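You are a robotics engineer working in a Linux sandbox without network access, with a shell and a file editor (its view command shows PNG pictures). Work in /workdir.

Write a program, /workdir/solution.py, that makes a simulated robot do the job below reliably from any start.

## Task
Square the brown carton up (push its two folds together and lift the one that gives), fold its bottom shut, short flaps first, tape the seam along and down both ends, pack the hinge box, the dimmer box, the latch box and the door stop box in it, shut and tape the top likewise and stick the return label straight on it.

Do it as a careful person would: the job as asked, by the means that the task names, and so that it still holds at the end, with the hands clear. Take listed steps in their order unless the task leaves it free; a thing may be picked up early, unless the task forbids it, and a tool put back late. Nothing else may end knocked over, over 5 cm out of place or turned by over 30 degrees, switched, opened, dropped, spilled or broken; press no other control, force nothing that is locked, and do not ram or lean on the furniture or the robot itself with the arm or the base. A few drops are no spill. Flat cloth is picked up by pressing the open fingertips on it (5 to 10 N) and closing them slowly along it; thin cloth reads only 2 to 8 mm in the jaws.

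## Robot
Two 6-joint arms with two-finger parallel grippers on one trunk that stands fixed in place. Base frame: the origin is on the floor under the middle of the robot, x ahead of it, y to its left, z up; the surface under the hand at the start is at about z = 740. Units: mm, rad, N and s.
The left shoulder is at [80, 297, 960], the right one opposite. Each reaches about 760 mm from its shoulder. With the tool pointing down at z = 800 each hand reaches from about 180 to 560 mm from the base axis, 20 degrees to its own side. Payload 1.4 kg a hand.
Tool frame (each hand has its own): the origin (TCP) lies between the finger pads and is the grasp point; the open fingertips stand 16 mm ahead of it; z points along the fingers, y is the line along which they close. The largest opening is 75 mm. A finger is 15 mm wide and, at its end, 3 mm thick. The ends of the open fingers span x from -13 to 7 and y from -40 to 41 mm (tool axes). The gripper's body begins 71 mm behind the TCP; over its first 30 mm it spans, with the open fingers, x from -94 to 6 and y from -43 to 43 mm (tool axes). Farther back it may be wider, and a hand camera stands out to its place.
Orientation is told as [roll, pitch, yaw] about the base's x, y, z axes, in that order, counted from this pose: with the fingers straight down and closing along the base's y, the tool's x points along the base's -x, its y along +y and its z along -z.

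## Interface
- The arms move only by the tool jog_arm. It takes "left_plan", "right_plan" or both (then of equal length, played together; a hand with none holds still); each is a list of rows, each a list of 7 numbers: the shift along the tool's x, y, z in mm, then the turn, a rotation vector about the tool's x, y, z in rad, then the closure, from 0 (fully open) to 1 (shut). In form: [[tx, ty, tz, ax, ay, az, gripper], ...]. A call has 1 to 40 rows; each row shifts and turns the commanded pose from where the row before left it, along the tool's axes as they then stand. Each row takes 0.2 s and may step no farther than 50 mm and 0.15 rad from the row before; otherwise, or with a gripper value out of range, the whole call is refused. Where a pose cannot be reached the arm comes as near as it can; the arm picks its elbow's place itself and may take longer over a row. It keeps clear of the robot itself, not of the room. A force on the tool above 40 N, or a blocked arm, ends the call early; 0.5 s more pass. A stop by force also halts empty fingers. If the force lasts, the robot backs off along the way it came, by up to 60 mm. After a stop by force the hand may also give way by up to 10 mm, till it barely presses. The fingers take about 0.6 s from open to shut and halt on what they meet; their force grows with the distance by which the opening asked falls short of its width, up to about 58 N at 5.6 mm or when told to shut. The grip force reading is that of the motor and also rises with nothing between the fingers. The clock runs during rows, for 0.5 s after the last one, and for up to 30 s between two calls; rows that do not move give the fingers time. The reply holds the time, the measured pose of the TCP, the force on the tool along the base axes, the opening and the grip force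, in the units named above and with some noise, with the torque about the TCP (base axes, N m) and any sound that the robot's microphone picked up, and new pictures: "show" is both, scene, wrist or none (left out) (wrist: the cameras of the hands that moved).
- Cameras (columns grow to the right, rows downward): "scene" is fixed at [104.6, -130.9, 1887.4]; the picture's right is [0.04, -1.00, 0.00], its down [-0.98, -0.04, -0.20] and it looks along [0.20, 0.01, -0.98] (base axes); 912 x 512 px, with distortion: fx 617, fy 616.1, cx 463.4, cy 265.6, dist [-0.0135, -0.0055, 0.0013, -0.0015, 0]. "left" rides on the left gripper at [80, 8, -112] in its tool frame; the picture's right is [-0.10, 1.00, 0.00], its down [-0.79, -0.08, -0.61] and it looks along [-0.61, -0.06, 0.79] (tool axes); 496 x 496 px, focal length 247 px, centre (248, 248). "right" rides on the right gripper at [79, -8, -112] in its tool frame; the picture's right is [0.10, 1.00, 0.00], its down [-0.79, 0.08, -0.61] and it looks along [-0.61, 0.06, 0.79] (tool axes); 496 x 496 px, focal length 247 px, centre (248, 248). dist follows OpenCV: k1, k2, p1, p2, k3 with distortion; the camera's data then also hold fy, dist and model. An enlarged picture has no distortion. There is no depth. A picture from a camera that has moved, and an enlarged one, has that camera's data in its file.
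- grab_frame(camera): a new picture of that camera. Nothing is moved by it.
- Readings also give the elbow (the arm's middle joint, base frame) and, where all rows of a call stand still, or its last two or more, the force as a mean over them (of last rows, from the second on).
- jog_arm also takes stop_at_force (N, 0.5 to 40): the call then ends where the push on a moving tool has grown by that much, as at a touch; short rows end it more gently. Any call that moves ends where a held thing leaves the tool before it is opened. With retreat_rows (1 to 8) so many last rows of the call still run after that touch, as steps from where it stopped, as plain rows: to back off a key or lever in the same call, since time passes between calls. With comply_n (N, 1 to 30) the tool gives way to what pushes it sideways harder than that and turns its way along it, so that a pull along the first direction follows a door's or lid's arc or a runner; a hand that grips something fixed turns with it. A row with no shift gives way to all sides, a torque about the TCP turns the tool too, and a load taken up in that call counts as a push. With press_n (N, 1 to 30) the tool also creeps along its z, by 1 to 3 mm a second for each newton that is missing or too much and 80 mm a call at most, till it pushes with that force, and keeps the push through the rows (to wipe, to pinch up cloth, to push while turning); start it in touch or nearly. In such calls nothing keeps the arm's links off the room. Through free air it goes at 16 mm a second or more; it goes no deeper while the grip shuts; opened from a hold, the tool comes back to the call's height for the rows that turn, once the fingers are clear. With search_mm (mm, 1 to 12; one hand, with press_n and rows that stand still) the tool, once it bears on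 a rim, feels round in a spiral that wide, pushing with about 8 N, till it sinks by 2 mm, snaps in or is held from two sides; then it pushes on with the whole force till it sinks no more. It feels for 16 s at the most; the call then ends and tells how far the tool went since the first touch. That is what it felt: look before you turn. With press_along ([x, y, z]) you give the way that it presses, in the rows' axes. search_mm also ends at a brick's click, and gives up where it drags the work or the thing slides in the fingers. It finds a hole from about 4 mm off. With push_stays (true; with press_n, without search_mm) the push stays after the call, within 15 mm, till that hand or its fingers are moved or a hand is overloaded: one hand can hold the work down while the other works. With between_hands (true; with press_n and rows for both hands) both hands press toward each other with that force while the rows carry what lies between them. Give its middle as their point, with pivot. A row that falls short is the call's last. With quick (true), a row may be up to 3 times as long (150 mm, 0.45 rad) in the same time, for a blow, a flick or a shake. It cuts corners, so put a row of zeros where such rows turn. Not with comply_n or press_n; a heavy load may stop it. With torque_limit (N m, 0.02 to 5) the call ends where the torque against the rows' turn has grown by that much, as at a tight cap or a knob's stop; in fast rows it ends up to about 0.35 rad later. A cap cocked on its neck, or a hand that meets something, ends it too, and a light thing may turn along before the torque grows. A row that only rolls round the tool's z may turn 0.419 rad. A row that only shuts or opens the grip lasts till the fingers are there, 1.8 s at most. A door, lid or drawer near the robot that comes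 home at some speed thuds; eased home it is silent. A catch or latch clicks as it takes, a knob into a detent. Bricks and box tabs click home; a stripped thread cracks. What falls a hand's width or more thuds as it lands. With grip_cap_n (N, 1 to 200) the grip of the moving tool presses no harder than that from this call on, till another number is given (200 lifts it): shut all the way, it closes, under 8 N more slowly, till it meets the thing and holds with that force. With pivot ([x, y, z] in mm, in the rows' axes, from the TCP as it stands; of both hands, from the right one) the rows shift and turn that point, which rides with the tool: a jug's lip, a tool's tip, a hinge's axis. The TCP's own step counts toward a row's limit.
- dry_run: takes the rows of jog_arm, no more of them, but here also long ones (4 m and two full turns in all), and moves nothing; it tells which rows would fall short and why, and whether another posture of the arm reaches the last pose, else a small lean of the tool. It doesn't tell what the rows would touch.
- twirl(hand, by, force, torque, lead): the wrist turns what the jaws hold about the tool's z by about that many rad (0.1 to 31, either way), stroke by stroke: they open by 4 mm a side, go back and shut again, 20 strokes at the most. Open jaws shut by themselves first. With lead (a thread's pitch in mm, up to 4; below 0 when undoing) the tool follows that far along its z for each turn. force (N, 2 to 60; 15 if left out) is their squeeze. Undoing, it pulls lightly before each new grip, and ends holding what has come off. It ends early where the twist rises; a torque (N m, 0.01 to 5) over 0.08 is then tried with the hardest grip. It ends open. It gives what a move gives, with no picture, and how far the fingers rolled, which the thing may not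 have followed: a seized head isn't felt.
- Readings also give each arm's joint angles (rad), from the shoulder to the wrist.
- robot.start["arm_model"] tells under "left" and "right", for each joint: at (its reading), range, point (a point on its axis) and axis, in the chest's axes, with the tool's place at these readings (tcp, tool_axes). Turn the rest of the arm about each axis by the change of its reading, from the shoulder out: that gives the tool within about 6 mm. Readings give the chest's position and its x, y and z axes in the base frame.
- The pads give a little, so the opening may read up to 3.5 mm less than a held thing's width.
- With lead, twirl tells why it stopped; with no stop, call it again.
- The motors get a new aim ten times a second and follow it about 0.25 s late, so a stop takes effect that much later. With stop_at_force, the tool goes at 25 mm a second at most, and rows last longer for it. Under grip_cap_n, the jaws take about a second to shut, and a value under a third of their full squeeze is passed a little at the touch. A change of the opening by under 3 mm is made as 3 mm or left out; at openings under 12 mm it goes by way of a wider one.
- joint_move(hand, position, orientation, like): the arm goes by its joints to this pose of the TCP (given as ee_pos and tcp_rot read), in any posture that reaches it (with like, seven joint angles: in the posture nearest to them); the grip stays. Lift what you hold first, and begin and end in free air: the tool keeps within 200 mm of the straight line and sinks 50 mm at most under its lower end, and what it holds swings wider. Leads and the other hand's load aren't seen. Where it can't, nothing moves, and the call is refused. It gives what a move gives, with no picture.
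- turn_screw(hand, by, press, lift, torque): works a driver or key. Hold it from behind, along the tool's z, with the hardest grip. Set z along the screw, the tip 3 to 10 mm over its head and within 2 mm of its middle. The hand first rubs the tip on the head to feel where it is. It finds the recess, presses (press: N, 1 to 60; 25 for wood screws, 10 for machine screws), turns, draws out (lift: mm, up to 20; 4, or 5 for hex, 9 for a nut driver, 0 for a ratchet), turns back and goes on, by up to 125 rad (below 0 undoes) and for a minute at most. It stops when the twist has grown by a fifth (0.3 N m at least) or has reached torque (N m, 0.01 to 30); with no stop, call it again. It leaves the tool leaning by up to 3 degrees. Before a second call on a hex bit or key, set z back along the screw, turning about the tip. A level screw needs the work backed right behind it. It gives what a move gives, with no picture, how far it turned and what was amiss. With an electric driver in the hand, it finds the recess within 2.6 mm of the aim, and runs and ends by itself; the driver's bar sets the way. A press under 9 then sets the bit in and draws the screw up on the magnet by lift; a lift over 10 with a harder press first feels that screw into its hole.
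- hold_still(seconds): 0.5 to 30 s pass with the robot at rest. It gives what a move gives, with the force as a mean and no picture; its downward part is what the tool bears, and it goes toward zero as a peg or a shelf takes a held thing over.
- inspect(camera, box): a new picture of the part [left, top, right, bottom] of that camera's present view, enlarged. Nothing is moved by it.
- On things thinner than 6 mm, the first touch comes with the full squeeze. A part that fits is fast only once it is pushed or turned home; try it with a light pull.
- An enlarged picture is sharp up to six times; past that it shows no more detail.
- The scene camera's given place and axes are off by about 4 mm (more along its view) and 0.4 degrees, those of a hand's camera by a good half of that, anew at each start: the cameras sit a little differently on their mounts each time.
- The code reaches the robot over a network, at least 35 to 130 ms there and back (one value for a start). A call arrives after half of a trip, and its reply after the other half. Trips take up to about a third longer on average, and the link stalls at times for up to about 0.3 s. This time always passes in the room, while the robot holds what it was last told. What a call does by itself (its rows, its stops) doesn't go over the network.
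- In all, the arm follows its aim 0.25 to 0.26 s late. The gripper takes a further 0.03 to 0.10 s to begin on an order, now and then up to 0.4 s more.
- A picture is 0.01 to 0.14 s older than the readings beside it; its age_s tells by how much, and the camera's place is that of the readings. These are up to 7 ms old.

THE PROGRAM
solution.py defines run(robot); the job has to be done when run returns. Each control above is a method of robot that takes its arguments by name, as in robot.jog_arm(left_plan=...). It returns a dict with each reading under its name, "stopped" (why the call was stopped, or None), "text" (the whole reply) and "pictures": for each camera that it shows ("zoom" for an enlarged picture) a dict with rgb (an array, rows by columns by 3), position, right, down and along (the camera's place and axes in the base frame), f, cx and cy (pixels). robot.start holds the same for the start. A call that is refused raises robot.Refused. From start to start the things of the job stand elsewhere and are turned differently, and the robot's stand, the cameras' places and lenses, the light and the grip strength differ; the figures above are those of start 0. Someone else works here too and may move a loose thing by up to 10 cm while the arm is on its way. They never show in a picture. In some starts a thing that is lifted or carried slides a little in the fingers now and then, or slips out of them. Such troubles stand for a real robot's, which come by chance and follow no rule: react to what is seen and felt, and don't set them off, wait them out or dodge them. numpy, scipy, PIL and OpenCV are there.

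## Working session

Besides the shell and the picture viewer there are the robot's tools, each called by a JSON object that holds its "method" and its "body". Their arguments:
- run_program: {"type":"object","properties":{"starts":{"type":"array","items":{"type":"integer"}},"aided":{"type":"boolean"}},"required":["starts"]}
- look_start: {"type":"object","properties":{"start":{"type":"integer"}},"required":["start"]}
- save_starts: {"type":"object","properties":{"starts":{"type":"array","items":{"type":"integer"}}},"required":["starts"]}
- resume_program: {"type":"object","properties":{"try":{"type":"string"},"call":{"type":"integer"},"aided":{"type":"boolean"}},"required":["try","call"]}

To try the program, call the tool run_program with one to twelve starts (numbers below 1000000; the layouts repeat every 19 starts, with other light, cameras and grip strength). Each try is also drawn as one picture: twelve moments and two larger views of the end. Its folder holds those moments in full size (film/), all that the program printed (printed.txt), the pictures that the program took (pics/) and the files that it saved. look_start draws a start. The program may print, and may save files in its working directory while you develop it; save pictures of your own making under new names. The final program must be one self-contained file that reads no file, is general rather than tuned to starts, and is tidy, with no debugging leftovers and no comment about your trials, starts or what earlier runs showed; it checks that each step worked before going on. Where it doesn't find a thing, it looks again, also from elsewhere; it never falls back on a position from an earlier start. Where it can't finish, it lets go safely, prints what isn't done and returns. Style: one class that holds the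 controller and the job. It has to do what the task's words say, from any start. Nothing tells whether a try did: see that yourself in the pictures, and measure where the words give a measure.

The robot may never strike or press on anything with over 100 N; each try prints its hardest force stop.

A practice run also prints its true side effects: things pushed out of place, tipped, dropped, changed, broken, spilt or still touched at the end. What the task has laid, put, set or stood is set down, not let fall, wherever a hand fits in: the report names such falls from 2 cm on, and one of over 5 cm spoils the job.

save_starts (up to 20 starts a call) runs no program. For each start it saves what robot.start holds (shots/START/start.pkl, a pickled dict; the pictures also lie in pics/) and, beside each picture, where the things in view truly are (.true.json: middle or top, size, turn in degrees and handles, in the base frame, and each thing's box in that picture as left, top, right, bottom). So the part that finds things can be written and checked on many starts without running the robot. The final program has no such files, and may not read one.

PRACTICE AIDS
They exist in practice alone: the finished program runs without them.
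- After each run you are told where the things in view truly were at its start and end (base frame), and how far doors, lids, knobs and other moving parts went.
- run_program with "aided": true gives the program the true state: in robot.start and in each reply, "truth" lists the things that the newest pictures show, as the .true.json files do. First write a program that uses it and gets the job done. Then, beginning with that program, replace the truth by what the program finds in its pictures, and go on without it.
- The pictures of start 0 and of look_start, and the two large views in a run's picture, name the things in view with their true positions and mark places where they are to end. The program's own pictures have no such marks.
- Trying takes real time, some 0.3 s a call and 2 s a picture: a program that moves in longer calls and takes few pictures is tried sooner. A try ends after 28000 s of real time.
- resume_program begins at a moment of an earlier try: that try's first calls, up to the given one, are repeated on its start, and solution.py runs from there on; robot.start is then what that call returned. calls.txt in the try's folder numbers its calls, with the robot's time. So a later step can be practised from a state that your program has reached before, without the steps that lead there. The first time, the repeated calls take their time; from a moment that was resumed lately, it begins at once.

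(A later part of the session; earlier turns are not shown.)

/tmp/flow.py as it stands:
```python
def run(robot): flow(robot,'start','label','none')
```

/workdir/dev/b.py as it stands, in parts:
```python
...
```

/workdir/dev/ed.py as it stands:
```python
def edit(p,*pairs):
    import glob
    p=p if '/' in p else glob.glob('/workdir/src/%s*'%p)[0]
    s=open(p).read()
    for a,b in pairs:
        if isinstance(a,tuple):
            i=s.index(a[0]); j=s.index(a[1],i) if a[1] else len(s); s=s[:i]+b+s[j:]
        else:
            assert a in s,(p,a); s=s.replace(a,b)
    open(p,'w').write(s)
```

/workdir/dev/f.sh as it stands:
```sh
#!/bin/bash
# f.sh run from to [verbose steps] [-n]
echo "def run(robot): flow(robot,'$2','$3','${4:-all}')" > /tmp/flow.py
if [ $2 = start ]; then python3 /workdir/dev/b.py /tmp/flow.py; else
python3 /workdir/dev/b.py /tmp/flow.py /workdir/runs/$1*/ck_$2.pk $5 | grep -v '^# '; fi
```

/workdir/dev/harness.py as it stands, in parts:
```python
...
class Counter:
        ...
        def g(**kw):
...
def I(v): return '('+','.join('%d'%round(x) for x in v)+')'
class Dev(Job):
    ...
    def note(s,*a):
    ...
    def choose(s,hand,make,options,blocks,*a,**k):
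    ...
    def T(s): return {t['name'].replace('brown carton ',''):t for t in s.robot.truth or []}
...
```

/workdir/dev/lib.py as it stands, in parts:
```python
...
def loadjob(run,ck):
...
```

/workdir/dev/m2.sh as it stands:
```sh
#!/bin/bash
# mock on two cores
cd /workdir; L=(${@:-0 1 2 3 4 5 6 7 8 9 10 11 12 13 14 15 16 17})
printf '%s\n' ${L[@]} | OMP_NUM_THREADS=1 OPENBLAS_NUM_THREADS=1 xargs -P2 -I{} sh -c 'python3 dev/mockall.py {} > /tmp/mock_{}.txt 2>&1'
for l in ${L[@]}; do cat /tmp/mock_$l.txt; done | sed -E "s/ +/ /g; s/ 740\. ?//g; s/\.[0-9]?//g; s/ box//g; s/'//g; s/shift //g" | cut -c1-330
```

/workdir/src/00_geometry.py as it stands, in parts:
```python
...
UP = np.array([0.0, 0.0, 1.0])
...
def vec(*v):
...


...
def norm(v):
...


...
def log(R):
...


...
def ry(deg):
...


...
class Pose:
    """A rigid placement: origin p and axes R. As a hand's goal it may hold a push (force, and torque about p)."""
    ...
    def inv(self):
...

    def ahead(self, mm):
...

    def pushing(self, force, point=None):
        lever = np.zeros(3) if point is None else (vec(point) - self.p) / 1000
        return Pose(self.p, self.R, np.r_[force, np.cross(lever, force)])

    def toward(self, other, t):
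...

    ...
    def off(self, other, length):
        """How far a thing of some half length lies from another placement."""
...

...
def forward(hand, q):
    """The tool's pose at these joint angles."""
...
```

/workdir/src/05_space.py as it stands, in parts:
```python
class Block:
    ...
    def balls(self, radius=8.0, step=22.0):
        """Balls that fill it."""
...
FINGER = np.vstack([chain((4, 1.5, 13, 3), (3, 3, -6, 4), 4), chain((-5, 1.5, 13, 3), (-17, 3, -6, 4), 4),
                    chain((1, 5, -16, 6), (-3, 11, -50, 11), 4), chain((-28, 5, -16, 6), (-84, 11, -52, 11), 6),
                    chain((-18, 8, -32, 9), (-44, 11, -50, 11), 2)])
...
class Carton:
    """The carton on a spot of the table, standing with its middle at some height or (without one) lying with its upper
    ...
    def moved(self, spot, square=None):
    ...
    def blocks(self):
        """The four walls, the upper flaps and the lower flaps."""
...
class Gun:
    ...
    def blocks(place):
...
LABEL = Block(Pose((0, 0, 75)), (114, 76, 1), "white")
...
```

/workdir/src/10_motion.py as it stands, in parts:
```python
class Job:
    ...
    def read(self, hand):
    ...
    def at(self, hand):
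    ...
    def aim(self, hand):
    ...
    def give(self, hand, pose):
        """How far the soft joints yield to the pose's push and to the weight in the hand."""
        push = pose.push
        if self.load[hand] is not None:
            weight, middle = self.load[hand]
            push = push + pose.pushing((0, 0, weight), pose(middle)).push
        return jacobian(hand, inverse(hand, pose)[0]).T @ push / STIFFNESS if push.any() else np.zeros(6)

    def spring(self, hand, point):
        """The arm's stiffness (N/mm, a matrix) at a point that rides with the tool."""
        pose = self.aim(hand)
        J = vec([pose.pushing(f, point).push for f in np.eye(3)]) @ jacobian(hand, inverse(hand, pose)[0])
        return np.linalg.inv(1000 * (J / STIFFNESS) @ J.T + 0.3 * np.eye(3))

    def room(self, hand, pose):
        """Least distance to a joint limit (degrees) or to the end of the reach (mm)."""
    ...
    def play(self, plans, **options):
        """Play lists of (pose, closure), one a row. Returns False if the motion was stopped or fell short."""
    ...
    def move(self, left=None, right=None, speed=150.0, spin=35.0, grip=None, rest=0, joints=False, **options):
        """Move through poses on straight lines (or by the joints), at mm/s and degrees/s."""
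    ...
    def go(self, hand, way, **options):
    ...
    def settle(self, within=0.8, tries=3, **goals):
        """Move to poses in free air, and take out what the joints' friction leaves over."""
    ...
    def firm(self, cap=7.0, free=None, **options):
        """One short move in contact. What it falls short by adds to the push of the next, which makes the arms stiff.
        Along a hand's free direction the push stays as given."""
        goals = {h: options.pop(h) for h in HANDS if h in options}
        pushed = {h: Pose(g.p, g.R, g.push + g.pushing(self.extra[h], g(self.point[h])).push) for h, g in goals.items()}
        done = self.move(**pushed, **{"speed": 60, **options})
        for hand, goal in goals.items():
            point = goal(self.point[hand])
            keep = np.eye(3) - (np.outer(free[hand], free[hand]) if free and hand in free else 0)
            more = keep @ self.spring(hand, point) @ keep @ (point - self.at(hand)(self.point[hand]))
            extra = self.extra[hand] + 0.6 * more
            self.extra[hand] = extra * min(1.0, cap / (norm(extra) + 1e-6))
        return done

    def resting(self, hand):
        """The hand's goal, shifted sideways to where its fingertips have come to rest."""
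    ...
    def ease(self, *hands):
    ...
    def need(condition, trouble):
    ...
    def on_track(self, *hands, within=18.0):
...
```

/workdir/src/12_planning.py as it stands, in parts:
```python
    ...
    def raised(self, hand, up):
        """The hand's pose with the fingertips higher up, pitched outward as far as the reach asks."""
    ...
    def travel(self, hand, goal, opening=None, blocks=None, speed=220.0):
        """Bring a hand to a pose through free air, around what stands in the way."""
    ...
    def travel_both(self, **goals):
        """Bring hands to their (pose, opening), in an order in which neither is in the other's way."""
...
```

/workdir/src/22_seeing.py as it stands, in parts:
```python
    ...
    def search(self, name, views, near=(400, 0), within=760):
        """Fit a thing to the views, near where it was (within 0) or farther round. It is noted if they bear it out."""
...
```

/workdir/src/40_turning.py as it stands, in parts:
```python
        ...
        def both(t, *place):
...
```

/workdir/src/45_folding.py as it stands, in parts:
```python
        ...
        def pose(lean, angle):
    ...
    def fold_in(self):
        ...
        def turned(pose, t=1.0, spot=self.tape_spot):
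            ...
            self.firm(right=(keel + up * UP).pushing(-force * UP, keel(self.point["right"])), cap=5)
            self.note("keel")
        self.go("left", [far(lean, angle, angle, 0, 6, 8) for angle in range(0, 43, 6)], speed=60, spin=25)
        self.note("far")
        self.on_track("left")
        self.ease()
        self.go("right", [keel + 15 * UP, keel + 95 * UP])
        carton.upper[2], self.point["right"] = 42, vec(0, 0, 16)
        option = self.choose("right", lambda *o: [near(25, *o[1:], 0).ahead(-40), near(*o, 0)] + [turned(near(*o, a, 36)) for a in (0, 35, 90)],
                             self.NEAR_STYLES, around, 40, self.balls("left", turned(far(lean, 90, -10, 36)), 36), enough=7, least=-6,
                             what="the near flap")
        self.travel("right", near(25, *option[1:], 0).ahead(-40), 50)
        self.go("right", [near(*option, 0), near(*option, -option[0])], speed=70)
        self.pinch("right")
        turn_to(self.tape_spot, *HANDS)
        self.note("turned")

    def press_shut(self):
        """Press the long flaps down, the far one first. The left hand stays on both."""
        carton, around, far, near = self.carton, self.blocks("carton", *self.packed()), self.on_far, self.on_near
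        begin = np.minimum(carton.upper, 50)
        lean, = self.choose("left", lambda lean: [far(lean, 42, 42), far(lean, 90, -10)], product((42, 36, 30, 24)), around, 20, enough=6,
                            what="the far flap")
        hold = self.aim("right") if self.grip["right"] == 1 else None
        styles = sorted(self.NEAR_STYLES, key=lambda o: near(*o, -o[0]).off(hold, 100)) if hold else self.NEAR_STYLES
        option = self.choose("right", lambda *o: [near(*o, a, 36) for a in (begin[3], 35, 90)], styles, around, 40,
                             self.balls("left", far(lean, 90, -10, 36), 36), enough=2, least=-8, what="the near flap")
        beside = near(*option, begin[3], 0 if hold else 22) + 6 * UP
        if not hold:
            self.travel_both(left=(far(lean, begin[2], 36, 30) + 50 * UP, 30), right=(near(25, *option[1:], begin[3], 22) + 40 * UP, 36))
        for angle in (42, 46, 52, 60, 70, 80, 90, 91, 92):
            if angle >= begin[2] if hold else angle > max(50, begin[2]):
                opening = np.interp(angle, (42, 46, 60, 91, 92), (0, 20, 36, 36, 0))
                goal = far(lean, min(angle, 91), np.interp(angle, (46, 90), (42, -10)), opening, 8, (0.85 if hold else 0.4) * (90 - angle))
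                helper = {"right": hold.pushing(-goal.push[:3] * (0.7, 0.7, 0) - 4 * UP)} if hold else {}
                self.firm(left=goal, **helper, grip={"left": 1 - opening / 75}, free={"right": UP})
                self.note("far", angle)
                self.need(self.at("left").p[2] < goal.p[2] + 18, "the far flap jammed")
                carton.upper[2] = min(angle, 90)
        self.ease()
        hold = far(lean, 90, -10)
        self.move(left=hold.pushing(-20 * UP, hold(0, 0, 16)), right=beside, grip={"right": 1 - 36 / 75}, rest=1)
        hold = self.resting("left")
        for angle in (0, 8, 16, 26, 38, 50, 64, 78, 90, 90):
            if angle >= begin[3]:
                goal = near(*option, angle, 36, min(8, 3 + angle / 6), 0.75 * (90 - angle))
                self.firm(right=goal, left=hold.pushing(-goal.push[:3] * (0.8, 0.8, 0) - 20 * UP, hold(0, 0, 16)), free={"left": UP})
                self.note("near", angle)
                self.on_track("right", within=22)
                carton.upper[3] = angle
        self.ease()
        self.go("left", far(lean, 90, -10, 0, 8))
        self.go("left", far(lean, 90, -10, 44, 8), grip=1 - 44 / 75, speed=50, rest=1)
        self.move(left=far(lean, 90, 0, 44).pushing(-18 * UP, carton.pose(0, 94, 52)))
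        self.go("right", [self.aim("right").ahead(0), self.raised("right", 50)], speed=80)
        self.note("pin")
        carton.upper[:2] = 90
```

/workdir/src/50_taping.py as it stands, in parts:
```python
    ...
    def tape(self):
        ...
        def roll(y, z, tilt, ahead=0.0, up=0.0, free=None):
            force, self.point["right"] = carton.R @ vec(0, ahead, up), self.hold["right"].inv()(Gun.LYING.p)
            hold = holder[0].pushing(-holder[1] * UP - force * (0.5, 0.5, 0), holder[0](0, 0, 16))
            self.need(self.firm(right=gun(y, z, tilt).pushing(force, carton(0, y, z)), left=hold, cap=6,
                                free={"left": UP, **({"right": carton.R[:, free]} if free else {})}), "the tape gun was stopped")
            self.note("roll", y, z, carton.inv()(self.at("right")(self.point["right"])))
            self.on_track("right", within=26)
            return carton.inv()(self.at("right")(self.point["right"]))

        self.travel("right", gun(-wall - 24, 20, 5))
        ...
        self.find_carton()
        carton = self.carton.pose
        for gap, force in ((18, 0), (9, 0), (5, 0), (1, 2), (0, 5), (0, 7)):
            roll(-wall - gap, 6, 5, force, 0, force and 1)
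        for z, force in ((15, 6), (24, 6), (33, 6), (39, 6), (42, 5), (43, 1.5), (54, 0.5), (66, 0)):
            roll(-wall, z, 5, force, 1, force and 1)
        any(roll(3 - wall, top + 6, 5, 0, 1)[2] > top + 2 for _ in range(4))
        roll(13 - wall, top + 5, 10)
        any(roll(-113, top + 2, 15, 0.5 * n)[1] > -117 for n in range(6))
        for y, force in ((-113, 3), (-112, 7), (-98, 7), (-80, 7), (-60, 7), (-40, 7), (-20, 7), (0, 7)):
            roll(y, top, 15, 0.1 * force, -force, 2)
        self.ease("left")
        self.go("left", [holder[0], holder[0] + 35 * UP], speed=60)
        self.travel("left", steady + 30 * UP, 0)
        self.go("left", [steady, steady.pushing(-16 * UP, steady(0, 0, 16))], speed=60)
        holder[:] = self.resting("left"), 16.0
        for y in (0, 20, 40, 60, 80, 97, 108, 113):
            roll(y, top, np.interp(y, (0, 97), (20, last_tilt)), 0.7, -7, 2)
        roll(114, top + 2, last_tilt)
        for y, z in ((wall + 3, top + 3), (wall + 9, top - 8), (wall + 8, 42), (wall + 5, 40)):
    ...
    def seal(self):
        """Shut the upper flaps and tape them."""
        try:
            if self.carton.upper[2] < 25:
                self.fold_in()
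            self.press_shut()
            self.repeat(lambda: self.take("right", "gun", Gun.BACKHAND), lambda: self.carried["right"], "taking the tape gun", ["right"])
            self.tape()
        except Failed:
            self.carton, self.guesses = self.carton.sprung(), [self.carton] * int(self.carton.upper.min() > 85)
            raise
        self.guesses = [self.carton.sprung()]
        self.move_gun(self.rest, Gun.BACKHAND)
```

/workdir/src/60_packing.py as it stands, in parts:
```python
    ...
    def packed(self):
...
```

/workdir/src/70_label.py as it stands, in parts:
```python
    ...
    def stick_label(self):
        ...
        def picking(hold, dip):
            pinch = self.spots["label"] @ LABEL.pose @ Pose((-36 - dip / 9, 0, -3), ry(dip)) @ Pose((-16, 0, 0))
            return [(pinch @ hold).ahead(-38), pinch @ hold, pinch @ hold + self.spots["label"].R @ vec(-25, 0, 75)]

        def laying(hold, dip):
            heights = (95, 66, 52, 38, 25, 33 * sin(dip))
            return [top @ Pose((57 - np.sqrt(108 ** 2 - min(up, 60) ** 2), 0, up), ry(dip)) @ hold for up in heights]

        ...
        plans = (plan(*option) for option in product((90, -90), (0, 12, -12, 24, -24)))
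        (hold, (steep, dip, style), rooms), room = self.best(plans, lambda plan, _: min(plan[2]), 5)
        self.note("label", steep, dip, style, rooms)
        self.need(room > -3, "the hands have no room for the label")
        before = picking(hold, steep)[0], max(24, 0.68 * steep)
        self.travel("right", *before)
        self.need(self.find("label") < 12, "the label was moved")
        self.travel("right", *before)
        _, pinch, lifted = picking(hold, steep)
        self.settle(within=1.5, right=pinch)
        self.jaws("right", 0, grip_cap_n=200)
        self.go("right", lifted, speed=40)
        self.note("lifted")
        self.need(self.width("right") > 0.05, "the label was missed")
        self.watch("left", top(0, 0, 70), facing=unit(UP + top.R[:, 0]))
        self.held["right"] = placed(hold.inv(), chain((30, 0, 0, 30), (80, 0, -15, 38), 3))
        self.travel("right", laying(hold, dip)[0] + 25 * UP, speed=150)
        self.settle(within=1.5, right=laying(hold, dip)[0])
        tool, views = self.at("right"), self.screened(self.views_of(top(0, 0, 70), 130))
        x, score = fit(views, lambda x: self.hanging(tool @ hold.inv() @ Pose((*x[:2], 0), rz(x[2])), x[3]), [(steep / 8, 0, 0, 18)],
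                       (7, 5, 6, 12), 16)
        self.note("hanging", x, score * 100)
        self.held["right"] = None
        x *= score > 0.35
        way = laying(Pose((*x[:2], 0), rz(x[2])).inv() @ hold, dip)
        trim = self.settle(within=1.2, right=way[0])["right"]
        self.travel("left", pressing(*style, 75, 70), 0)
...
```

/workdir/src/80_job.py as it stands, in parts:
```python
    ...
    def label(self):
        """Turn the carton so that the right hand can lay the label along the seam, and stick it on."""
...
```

View /tmp/m.png

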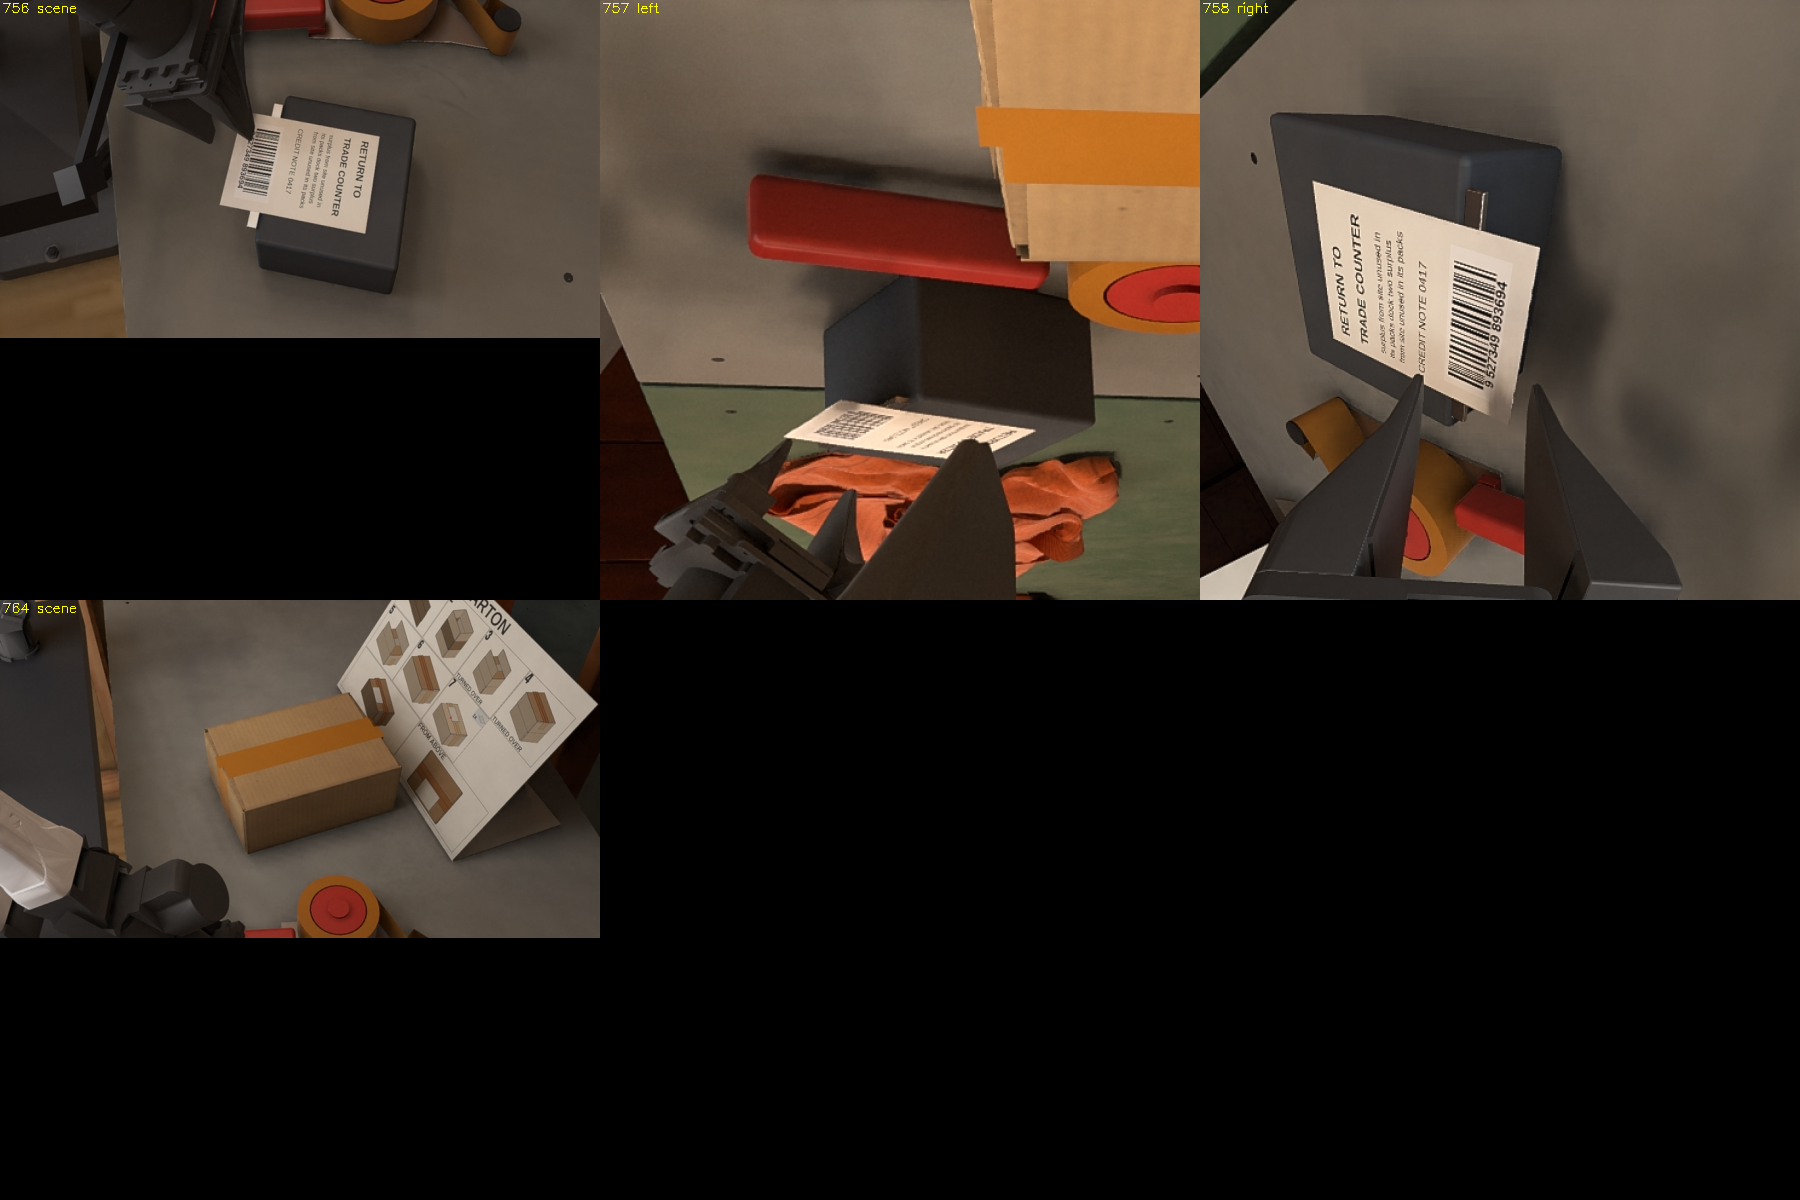

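```bash
cd /workdir && python3 - <<'E'
exec(open('/workdir/dev/lib.py').read())
for run in sorted(glob.glob('runs/081_start*')):
    N=open(run+'/notes.txt').read(); m=re.search(r'#\d+ label (\d+) (\d+)',N); l=re.search(r'#(\d+) lifted',N)
    if not l: continue
    K={(k[0],k[1]):k for k in map(json.loads,open(run+'/k.txt'))}; n=int(l[1])-1
    a,b=[forward('right',vec(K[i,'right'][3])) for i in (n-1,n)]
    print(run,m[1],m[2],a.inv()(b(0,0,16))-(0,0,16),a.R[2,1].round(1),np.degrees(log(a.R.T@b.R)),K[n,'right'][4],re.search(r'hanging[^|]*',N)[0],re.findall(r'labelled[^|]*',N)[-1])
E
```

```text
runs/081_start1 20 32 [ 0.3  6.9 -1.1] 1.0 [-1.5  0.7 -0.3] [-0.3, -0.8, 2.5] hanging [ 1.4  0.6 -0.9 13.1] 50.8  labelled [-0.3 -4.3  0.3] 87.1 
runs/081_start2 20 32 [ 1.1  8.  -2.4] 0.9 [-1.5  1.  -0.3] [-0.5, -0.3, 1.3] hanging [ 1.8 -1.3 -0.9 12.4] 65.8  labelled [ 0.2 -3.2 -0.2] 90.3 
runs/081_start3 20 32 [ 0.1  6.  -0.8] 0.9 [-1.7  0.4  0.4] [-2.1, 0.7, 0.6] hanging [ 3.8 -1.  -1.4 13.1] 80.2  labelled [ 2.1 -3.5  0.1] 81.7 
runs/081_start4 20 32 [ 0.2  6.6 -0.7] 0.9 [-1.3  0.3  0.1] [-0.9, -0.3, 1.3] hanging [ 3.9 -0.5 -0.7 12.8] 58.4  labelled [-3.1  1.9  0.5] 72.9 
runs/081_start5 26 40 [ 0.2 10.4 -1.7] 0.9 [-2.5 -0.1 -0.8] [-1.6, -0.6, 2.7] hanging [ 0.4  2.2 -0.7 10.9] 34.3  labelled [-2.2 -2.  -0.3] 94.1 
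runs/081_start7 26 32 [-0.9 11.7 -1.2] 0.9 [-2.1  0.2  0.1] [-2.7, 0.5, 3.1] hanging [ 0.6  1.9 -0.  12.8] 44.8  labelled [ 2.  -5.1 -0.6] 92.4 
```

```bash
cd /workdir && python3 - <<'E'
exec(open('/workdir/dev/ed.py').read())
edit('70',
(('''            pinch = self.spots["label"] @ LABEL.pose @ Pose((-36''','''
        def laying'''),
'''            label = self.spots["label"] @ LABEL.pose
            astride = label @ Pose((-36 - dip / 9, 0, -3), ry(dip)) @ Pose((-16, 0, 0)) @ hold
            pinch = label @ Pose((-21, 0, 0), ry(dip)) @ Pose((-34, 0, 0)) @ hold  # the free end is bent up from where it sticks
            return [astride.ahead(-38), astride, pinch, pinch + label.R @ vec(-25, 0, 65)]
'''),
('''        _, pinch, lifted = picking(hold, steep)
        self.settle(within=1.5, right=pinch)
''','''        _, astride, pinch, lifted = picking(hold, steep)
        trim = self.settle(within=1.5, right=astride)["right"]
        self.play({"right": [(astride.toward(pinch, t) + trim, 1 - (1 - t) * before[1] / 75) for t in np.linspace(0, 1, 7)]})
'''),
('[(steep / 8, 0, 0, 18)]','[(2, 0, 0, 14)]'))
edit('00',('return Pose(self.p, self.R, np.r_[force, np.cross(lever, force)])','return Pose(self.p, self.R, self.push + np.r_[force, np.cross(lever, force)])'))
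edit('10',('push = push + pose.pushing((0, 0, weight), pose(middle)).push','push = pose.pushing((0, 0, weight), pose(middle)).push'),
('''        pose = self.aim(hand)
        J = vec''','''        pose = self.aim(hand).ahead(0)
        J = vec'''),
('Pose(g.p, g.R, g.push + g.pushing(self.extra[h], g(self.point[h])).push)','g.pushing(self.extra[h], g(self.point[h]))'))
edit('50',
('''            self.note("roll", y, z, carton.inv()(self.at("right")(self.point["right"])))
            self.on_track("right", within=26)
            return carton.inv()(self.at("right")(self.point["right"]))
''','''            reached = carton.inv()(self.at("right")(self.point["right"]))
            self.note("roll", y, z, reached)
            self.need(norm(reached - (0, max(y, reached[1]), z)) < 34, "the tape gun was held back")
            return reached
'''),
('''        any(roll(-113, top + 2, 15, 0.5 * n)[1] > -117 for n in range(6))
        for y, force in ((-113, 3), (-112, 7), (-98, 7), (-80, 7), (-60, 7), (-40, 7), (-20, 7), (0, 7)):
            roll(y, top, 15, 0.1 * force, -force, 2)
''','''        for n in range(8):  # the roller may stick at the edge and then jump ahead
            passed = roll(-113, top + 2, 15, 0.4 * n)[1]
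            if passed > -117:
                break
        for y, force in ((-113, 3), (-112, 7), (-98, 7), (-80, 7), (-60, 7), (-40, 7), (-20, 7), (0, 7)):
            passed = roll(np.clip(passed - 15, y, 0), top, 15, 0.1 * force, -force, 2)[1]
'''))
edit('45',
(('''        option = self.choose("right", lambda *o: [near(25''','''        self.travel("right", near(25, *option[1:], 0).ahead(-40), 50)'''),
'''        left = np.vstack([self.balls("left", turned(far(lean, *angles)), 36) for angles in ((42, 42), (90, 0))])
        option = self.choose("right", lambda *o: [near(25, *o[1:], 0).ahead(-40), near(*o, 0)] + [turned(near(*o, a, 36)) for a in (0, 35, 90)],
                             self.NEAR_STYLES, around, 40, left, enough=7, least=-6, what="the near flap")
'''),
(('''    def press_shut(self):''',None),
'''    def press_shut(self):
        """Press the long flaps down, the near one first. The left hand stays on both."""
        carton, around, far, near = self.carton, self.blocks("carton", *self.packed()), self.on_far, self.on_near
        begin, pinched = np.minimum(carton.upper, 50), self.grip["right"] == 1
        lean, = self.choose("left", lambda lean: [far(lean, 42, 42), far(lean, 90, -5)], product((42, 36, 30, 24)), around, 20, enough=6,
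                            what="the far flap")
        left = np.vstack([self.balls("left", far(lean, *angles), 36) for angles in ((42, 42), (90, 0))])
        styles = sorted(self.NEAR_STYLES, key=lambda o: pinched * near(*o, -o[0]).off(self.aim("right"), 100))
        option = self.choose("right", lambda *o: [near(*o, a, 36) for a in (begin[3], 35, 90)], styles, around, 40, left, enough=2, least=-8,
                             what="the near flap")
        hold = self.aim("left") if pinched else far(lean, begin[2], min(begin[2], 36), 30)
        if not pinched:
            self.travel_both(left=(hold + 50 * UP, 30), right=(near(25, *option[1:], begin[3], 22) + 40 * UP, 36))
        self.move(left=hold, right=near(*option, begin[3], 0 if pinched else 22) + 6 * UP, grip={"right": 1 - 36 / 75}, speed=70, rest=1)
        for angle in (a for a in (0, 8, 16, 26, 36, 46, 56, 68, 80, 90, 90) if a >= begin[3]):
            goal = near(*option, angle, 36, min(8, 3 + angle / 8), 0.8 * (90 - angle))
            self.firm(right=goal, left=hold.pushing(-goal.push[:3] * (0.8, 0.8, 0) * pinched, carton.pose(85, 30, Carton.LONG)))
            self.note("near", angle)
            self.on_track("right", within=22)
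            carton.upper[3] = angle
        self.ease()
        self.move(left=hold, right=near(*option, 90, 36, 13))
        hold = self.resting("right").pushing(-13 * UP, carton.pose(-21, option[1], Carton.LONG))
        for angle in (a for a in (10, 20, 32, 42, 46, 52, 60, 70, 80, 90, 90) if a >= begin[2]):
            opening = max(np.interp(angle, (42, 46, 60, 80), (0, 20, 36, 46)), 0 if pinched else 30)
            goal = far(lean, angle, np.interp(angle, (0, 42, 46, 80, 90), (0, 42, 42, 2, -3)), opening, 7, 0.6 * (90 - angle))
            self.firm(left=goal, right=hold.pushing(-goal.push[:3] * (0.7, 0.7, 0)), grip={"left": 1 - opening / 75}, free={"right": UP})
            self.note("far", angle)
            self.on_track("left", within=22)
            carton.upper[2] = angle
        self.ease()
        self.move(left=far(lean, 90, 0, 46).pushing(-18 * UP, carton.pose(0, 94, 52)), right=hold.pushing(7 * UP))
        self.go("right", [hold.ahead(0), self.raised("right", 50)], speed=80)
        self.note("pin")
        carton.upper[:2] = 90
'''))
edit('50',('if self.carton.upper[2] < 25:','if self.carton.upper[2:].max() < 25:'))
E
sed -n 33,45p src/70*; dev/m2.sh | grep -E '!!|rror';  grep -h "near flap" /tmp/mock/*/out.txt | sed 's/(.*//' | sort | uniq -c | sort -rn | head -20; grep -h " label [0-9]" /tmp/mock/*/notes.txt | cut -c1-60
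```

```text
        def picking(hold, dip):
            label = self.spots["label"] @ LABEL.pose
            astride = label @ Pose((-36 - dip / 9, 0, -3), ry(dip)) @ Pose((-16, 0, 0)) @ hold
            pinch = label @ Pose((-21, 0, 0), ry(dip)) @ Pose((-34, 0, 0)) @ hold  # the free end is bent up from where it sticks
            return [astride.ahead(-38), astride, pinch, pinch + label.R @ vec(-25, 0, 65)]

        def laying(hold, dip):
            heights = (95, 66, 52, 38, 25, 33 * sin(dip))
            return [top @ Pose((57 - np.sqrt(108 ** 2 - min(up, 60) ** 2), 0, up), ry(dip)) @ hold for up in heights]

        def pressing(bearing, dip, roll, x=36, up=3):
            return tip_at(top(x, 0, up), pointing(bearing, dip, roll))
!! right the near flap [32, -70, 10] -25 (0s)
!! right the near flap [32, -70, 10] -25 (0s)
!! right the near flap [32, -70, 10] -25 (0s)
!! right the near flap [32, -70, 10] -18 (0s)
!! right the near flap [32, -70, 10] -25 (0s)
!! right the near flap [32, -70, 10] -25 (0s)
!! right the near flap [32, -70, 10] -25 (0s)
!! right the near flap [32, -70, 10] -25 (0s)
!! right the near flap [32, -70, 10] -25 (0s)
!! right the near flap [32, -70, 10] -25 (0s)
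!! right the near flap [32, -70, 10] -25 (0s)
!! right the near flap [32, -70, 10] -24 (0s)
 !! room right -2 call 248
!! right the near flap [32, -70, 10] -25 (0s)
!! right the near flap [32, -70, 10] -25 (0s)
     31 # right the near flap [32, -70, 10] 2 
     22 !! right the near flap [32, -70, 10] -25 
      2 # right the near flap [32, -70, 10] -4 
      2 # right the near flap [32, -70, 10] -1 
      2 !! right the near flap [32, -70, 10] -24 
      2 !! right the near flap [32, -70, 10] -18 
      1 # right the near flap [32, -70, 10] 7 
      1 # right the near flap [32, -62, 0] 7 
      1 # right the near flap [32, -62, 0] 2 
      1 # right the near flap [32, -5, 20] 7 
      1 # right the near flap [32, -5, 20] 2 
      1 # right the near flap [32, -35, 20] 7 
      1 # right the near flap [32, -35, 20] 2 
      1 # right the near flap [25, -70, 10] 7 
      1 # right the near flap [25, -70, 10] 2 
      1 # right the near flap [25, -35, 20] 7 
      1 # right the near flap [25, -35, 20] 2 
#567 label 20 32 [-50  50   0] [ 9.6  5.5 15. ] |l e(0,0,0) 
#520 label 20 32 [-50  50   0] [15.   5.5 15. ] |l e(0,0,0) 
#503 label 20 32 [-50  50   0] [11.9  5.5 15. ] |l e(0,0,0) 
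#517 label 40 32 [-50  50   0] [ 9.2  5.5 15. ] |l e(0,0,0) 
#528 label 20 32 [-50  50   0] [15.   5.5 15. ] |l e(0,0,0) 
#542 label 20 32 [-50  50   0] [15.   5.5 15. ] |l e(0,0,0) 
#501 label 40 32 [-50  50   0] [ 6.9  5.5 15. ] |l e(0,0,0) 
#521 label 20 32 [-50  50   0] [15.   5.5 15. ] |l e(0,0,0) 
#502 label 56 32 [-80  50   0] [ 5.2  5.5 15. ] |l e(0,0,0) 
#517 label 20 32 [-50  50   0] [15.   5.5 15. ] |l e(0,0,0) 
#502 label 20 32 [-50  50   0] [15.   5.5 15. ] |l e(0,0,0) 
#504 label 20 32 [-50  50   0] [15.   5.5 15. ] |l e(0,0,0) 
#514 label 20 32 [-50  50   0] [15.   5.5 15. ] |l e(0,0,0) 
#544 label 26 32 [-50  50   0] [15.   5.5 15. ] |l e(0,0,0) 
#515 label 20 32 [-50  50   0] [15.   5.5 15. ] |l e(0,0,0) 
#517 label 26 32 [-50  50   0] [15.   5.5 15. ] |l e(0,0,0) 
#503 label 26 32 [-50  50   0] [10.6  5.5 15. ] |l e(0,0,0) 
#517 label 20 32 [-50  50   0] [15.   5.5 15. ] |l e(0,0,0) 
```

```bash
cd /workdir && cat > /tmp/t.py <<'E'
exec(open('/workdir/dev/lib.py').read())
j=loadjob('081_start7','stand'); j.carton=j.carton.moved(j.tape_spot,90); far,near=j.on_far,j.on_near; C=j.carton.pose.inv()
nf=len(FINGER)
def nm(i): i-=2*nf; return 'finger' if i<0 else 'palm' if i<12 else 'wrist' if i<15 else 'boom' if i<20 else 'cam' if i<21 else 'w2' if i<23 else 'fore' if i<29 else 'upper'
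for lean in (42,52,60):
  L=j.balls('left',far(lean,42,42),3); print('lean',lean,'room',j.room('left',far(lean,42,42)),j.room('left',far(lean,90,0)))
  for o in ((25,-5,20),(25,-35,10),(25,-62,0),(25,-62,15),(25,-90,0),(25,-90,10)):
    out=''
    for a in (0,35,60,90):
        R=j.balls('right',near(*o,a,36),36); D=cdist(L[:,:3],R[:,:3])-L[:,3:]-R[:,3]; i,k=np.unravel_index(D.argmin(),D.shape)
        out+=' | %d: %d %s-%s room %d'%(a,D.min(),nm(i),nm(k),j.room('right',near(*o,a,36)))
    print(o,out,I(C(L[i,:3])),I(C(R[k,:3])))
E
python3 /tmp/t.py
```

```text
lean 42 room 42.563334544447706 56.77805103034637
(25, -5, 20)  | 0: 65 w2-cam room 8 | 35: 52 w2-cam room 7 | 60: 49 palm-cam room 10 | 90: 32 palm-cam room 17 (-60,96,171) (-72,31,205)
(25, -35, 10)  | 0: 65 w2-cam room 14 | 35: 54 w2-cam room 14 | 60: 45 palm-cam room 17 | 90: 29 finger-cam room 24 (-38,77,171) (-68,29,197)
(25, -62, 0)  | 0: 64 w2-cam room 22 | 35: 56 w2-cam room 21 | 60: 39 palm-cam room 24 | 90: 23 finger-cam room 31 (-38,77,171) (-63,27,185)
(25, -62, 15)  | 0: 104 w2-cam room 1 | 35: 94 w2-cam room -4 | 60: 81 palm-cam room -6 | 90: 65 finger-cam room 8 (-38,77,171) (-71,-12,202)
(25, -90, 0)  | 0: 91 w2-cam room 18 | 35: 78 palm-cam room 16 | 60: 63 finger-cam room 19 | 90: 49 finger-cam room 26 (-38,77,171) (-63,-1,185)
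(25, -90, 10)  | 0: 117 w2-cam room 1 | 35: 105 palm-cam room -7 | 60: 89 finger-cam room -5 | 90: 77 finger-cam room 2 (-38,77,171) (-68,-26,197)
lean 52 room 45.791421856641 44.58324089831094
(25, -5, 20)  | 0: 91 finger-finger room 8 | 35: 86 palm-cam room 7 | 60: 66 palm-cam room 10 | 90: 45 finger-cam room 17 (-39,96,171) (-72,31,205)
(25, -35, 10)  | 0: 104 w2-cam room 14 | 35: 81 palm-cam room 14 | 60: 63 finger-cam room 17 | 90: 43 finger-cam room 24 (-39,96,171) (-68,29,197)
(25, -62, 0)  | 0: 98 palm-cam room 22 | 35: 74 palm-cam room 21 | 60: 55 finger-cam room 24 | 90: 40 finger-cam room 31 (-39,96,171) (-63,27,185)
(25, -62, 15)  | 0: 137 palm-cam room 1 | 35: 115 finger-cam room -4 | 60: 97 finger-cam room -6 | 90: 82 finger-cam room 8 (-39,96,171) (-71,-12,202)
(25, -90, 0)  | 0: 117 palm-cam room 18 | 35: 95 finger-cam room 16 | 60: 78 finger-cam room 19 | 90: 66 finger-cam room 26 (-39,96,171) (-63,-1,185)
(25, -90, 10)  | 0: 145 palm-cam room 1 | 35: 121 finger-cam room -7 | 60: 104 finger-cam room -5 | 90: 94 finger-cam room 2 (-39,96,171) (-68,-26,197)
lean 60 room 40.15745699508578 35.53501683768586
(25, -5, 20)  | 0: 105 finger-finger room 8 | 35: 100 finger-cam room 7 | 60: 79 finger-cam room 10 | 90: 59 finger-cam room 17 (-38,111,171) (-72,31,205)
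(25, -35, 10)  | 0: 121 palm-cam room 14 | 35: 95 finger-cam room 14 | 60: 75 finger-cam room 17 | 90: 57 finger-cam room 24 (-38,111,171) (-68,29,197)
(25, -62, 0)  | 0: 112 palm-cam room 22 | 35: 86 finger-cam room 21 | 60: 68 finger-cam room 24 | 90: 54 finger-cam room 31 (-38,111,171) (-63,27,185)
(25, -62, 15)  | 0: 150 finger-cam room 1 | 35: 127 finger-cam room -4 | 60: 110 finger-cam room -6 | 90: 96 finger-cam room 8 (-38,111,171) (-71,-12,202)
(25, -90, 0)  | 0: 131 finger-cam room 18 | 35: 107 finger-cam room 16 | 60: 92 finger-cam room 19 | 90: 81 finger-cam room 26 (-38,111,171) (-63,-1,185)
(25, -90, 10)  | 0: 157 finger-cam room 1 | 35: 133 finger-cam room -7 | 60: 117 finger-cam room -5 | 90: 109 finger-cam room 2 (-38,111,171) (-68,-26,197)
```

```bash
cd /workdir && python3 - <<'E'
exec(open('/workdir/dev/ed.py').read())
edit('45',
('''        left = np.vstack([self.balls("left", turned(far(lean, *angles)), 36) for angles in ((42, 42), (90, 0))])
''',''),
('self.NEAR_STYLES, around, 40, left, enough=7, least=-6, what="the near flap")','self.NEAR_STYLES, around, 40, self.balls("left", turned(far(lean, 90, -10)), 36), enough=7, least=-6,\n                             what="the near flap")'),
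('[self.balls("left", far(lean, *angles), 36) for angles in ((42, 42), (90, 0))]','[self.balls("left", far(lean, *stage), stage[2]) for stage in ((42, 42, 0), (90, 0, 46))]'))
E
dev/m2.sh | grep -E '!!|rror';  grep -h "near flap" /tmp/mock/*/out.txt | sed 's/(.*//' | sort | uniq -c | sort -rn | head -20; dev/f.sh 0 start label none
```

```text
 !! room right -2 call 248
     16 # right the near flap [18, -5, 20] 7 
     16 # right the near flap [18, -5, 20] 2 
     11 # right the near flap [25, -5, 20] 7 
     11 # right the near flap [25, -5, 20] 2 
      4 # right the near flap [25, -20, 15] 7 
      4 # right the near flap [25, -20, 15] 2 
      3 # right the near flap [25, -62, 0] 7 
      3 # right the near flap [25, -62, 0] 2 
      1 # right the near flap [32, -62, 0] 7 
      1 # right the near flap [32, -62, 0] 2 
      1 # right the near flap [25, -35, 10] 7 
      1 # right the near flap [25, -35, 10] 2 
```

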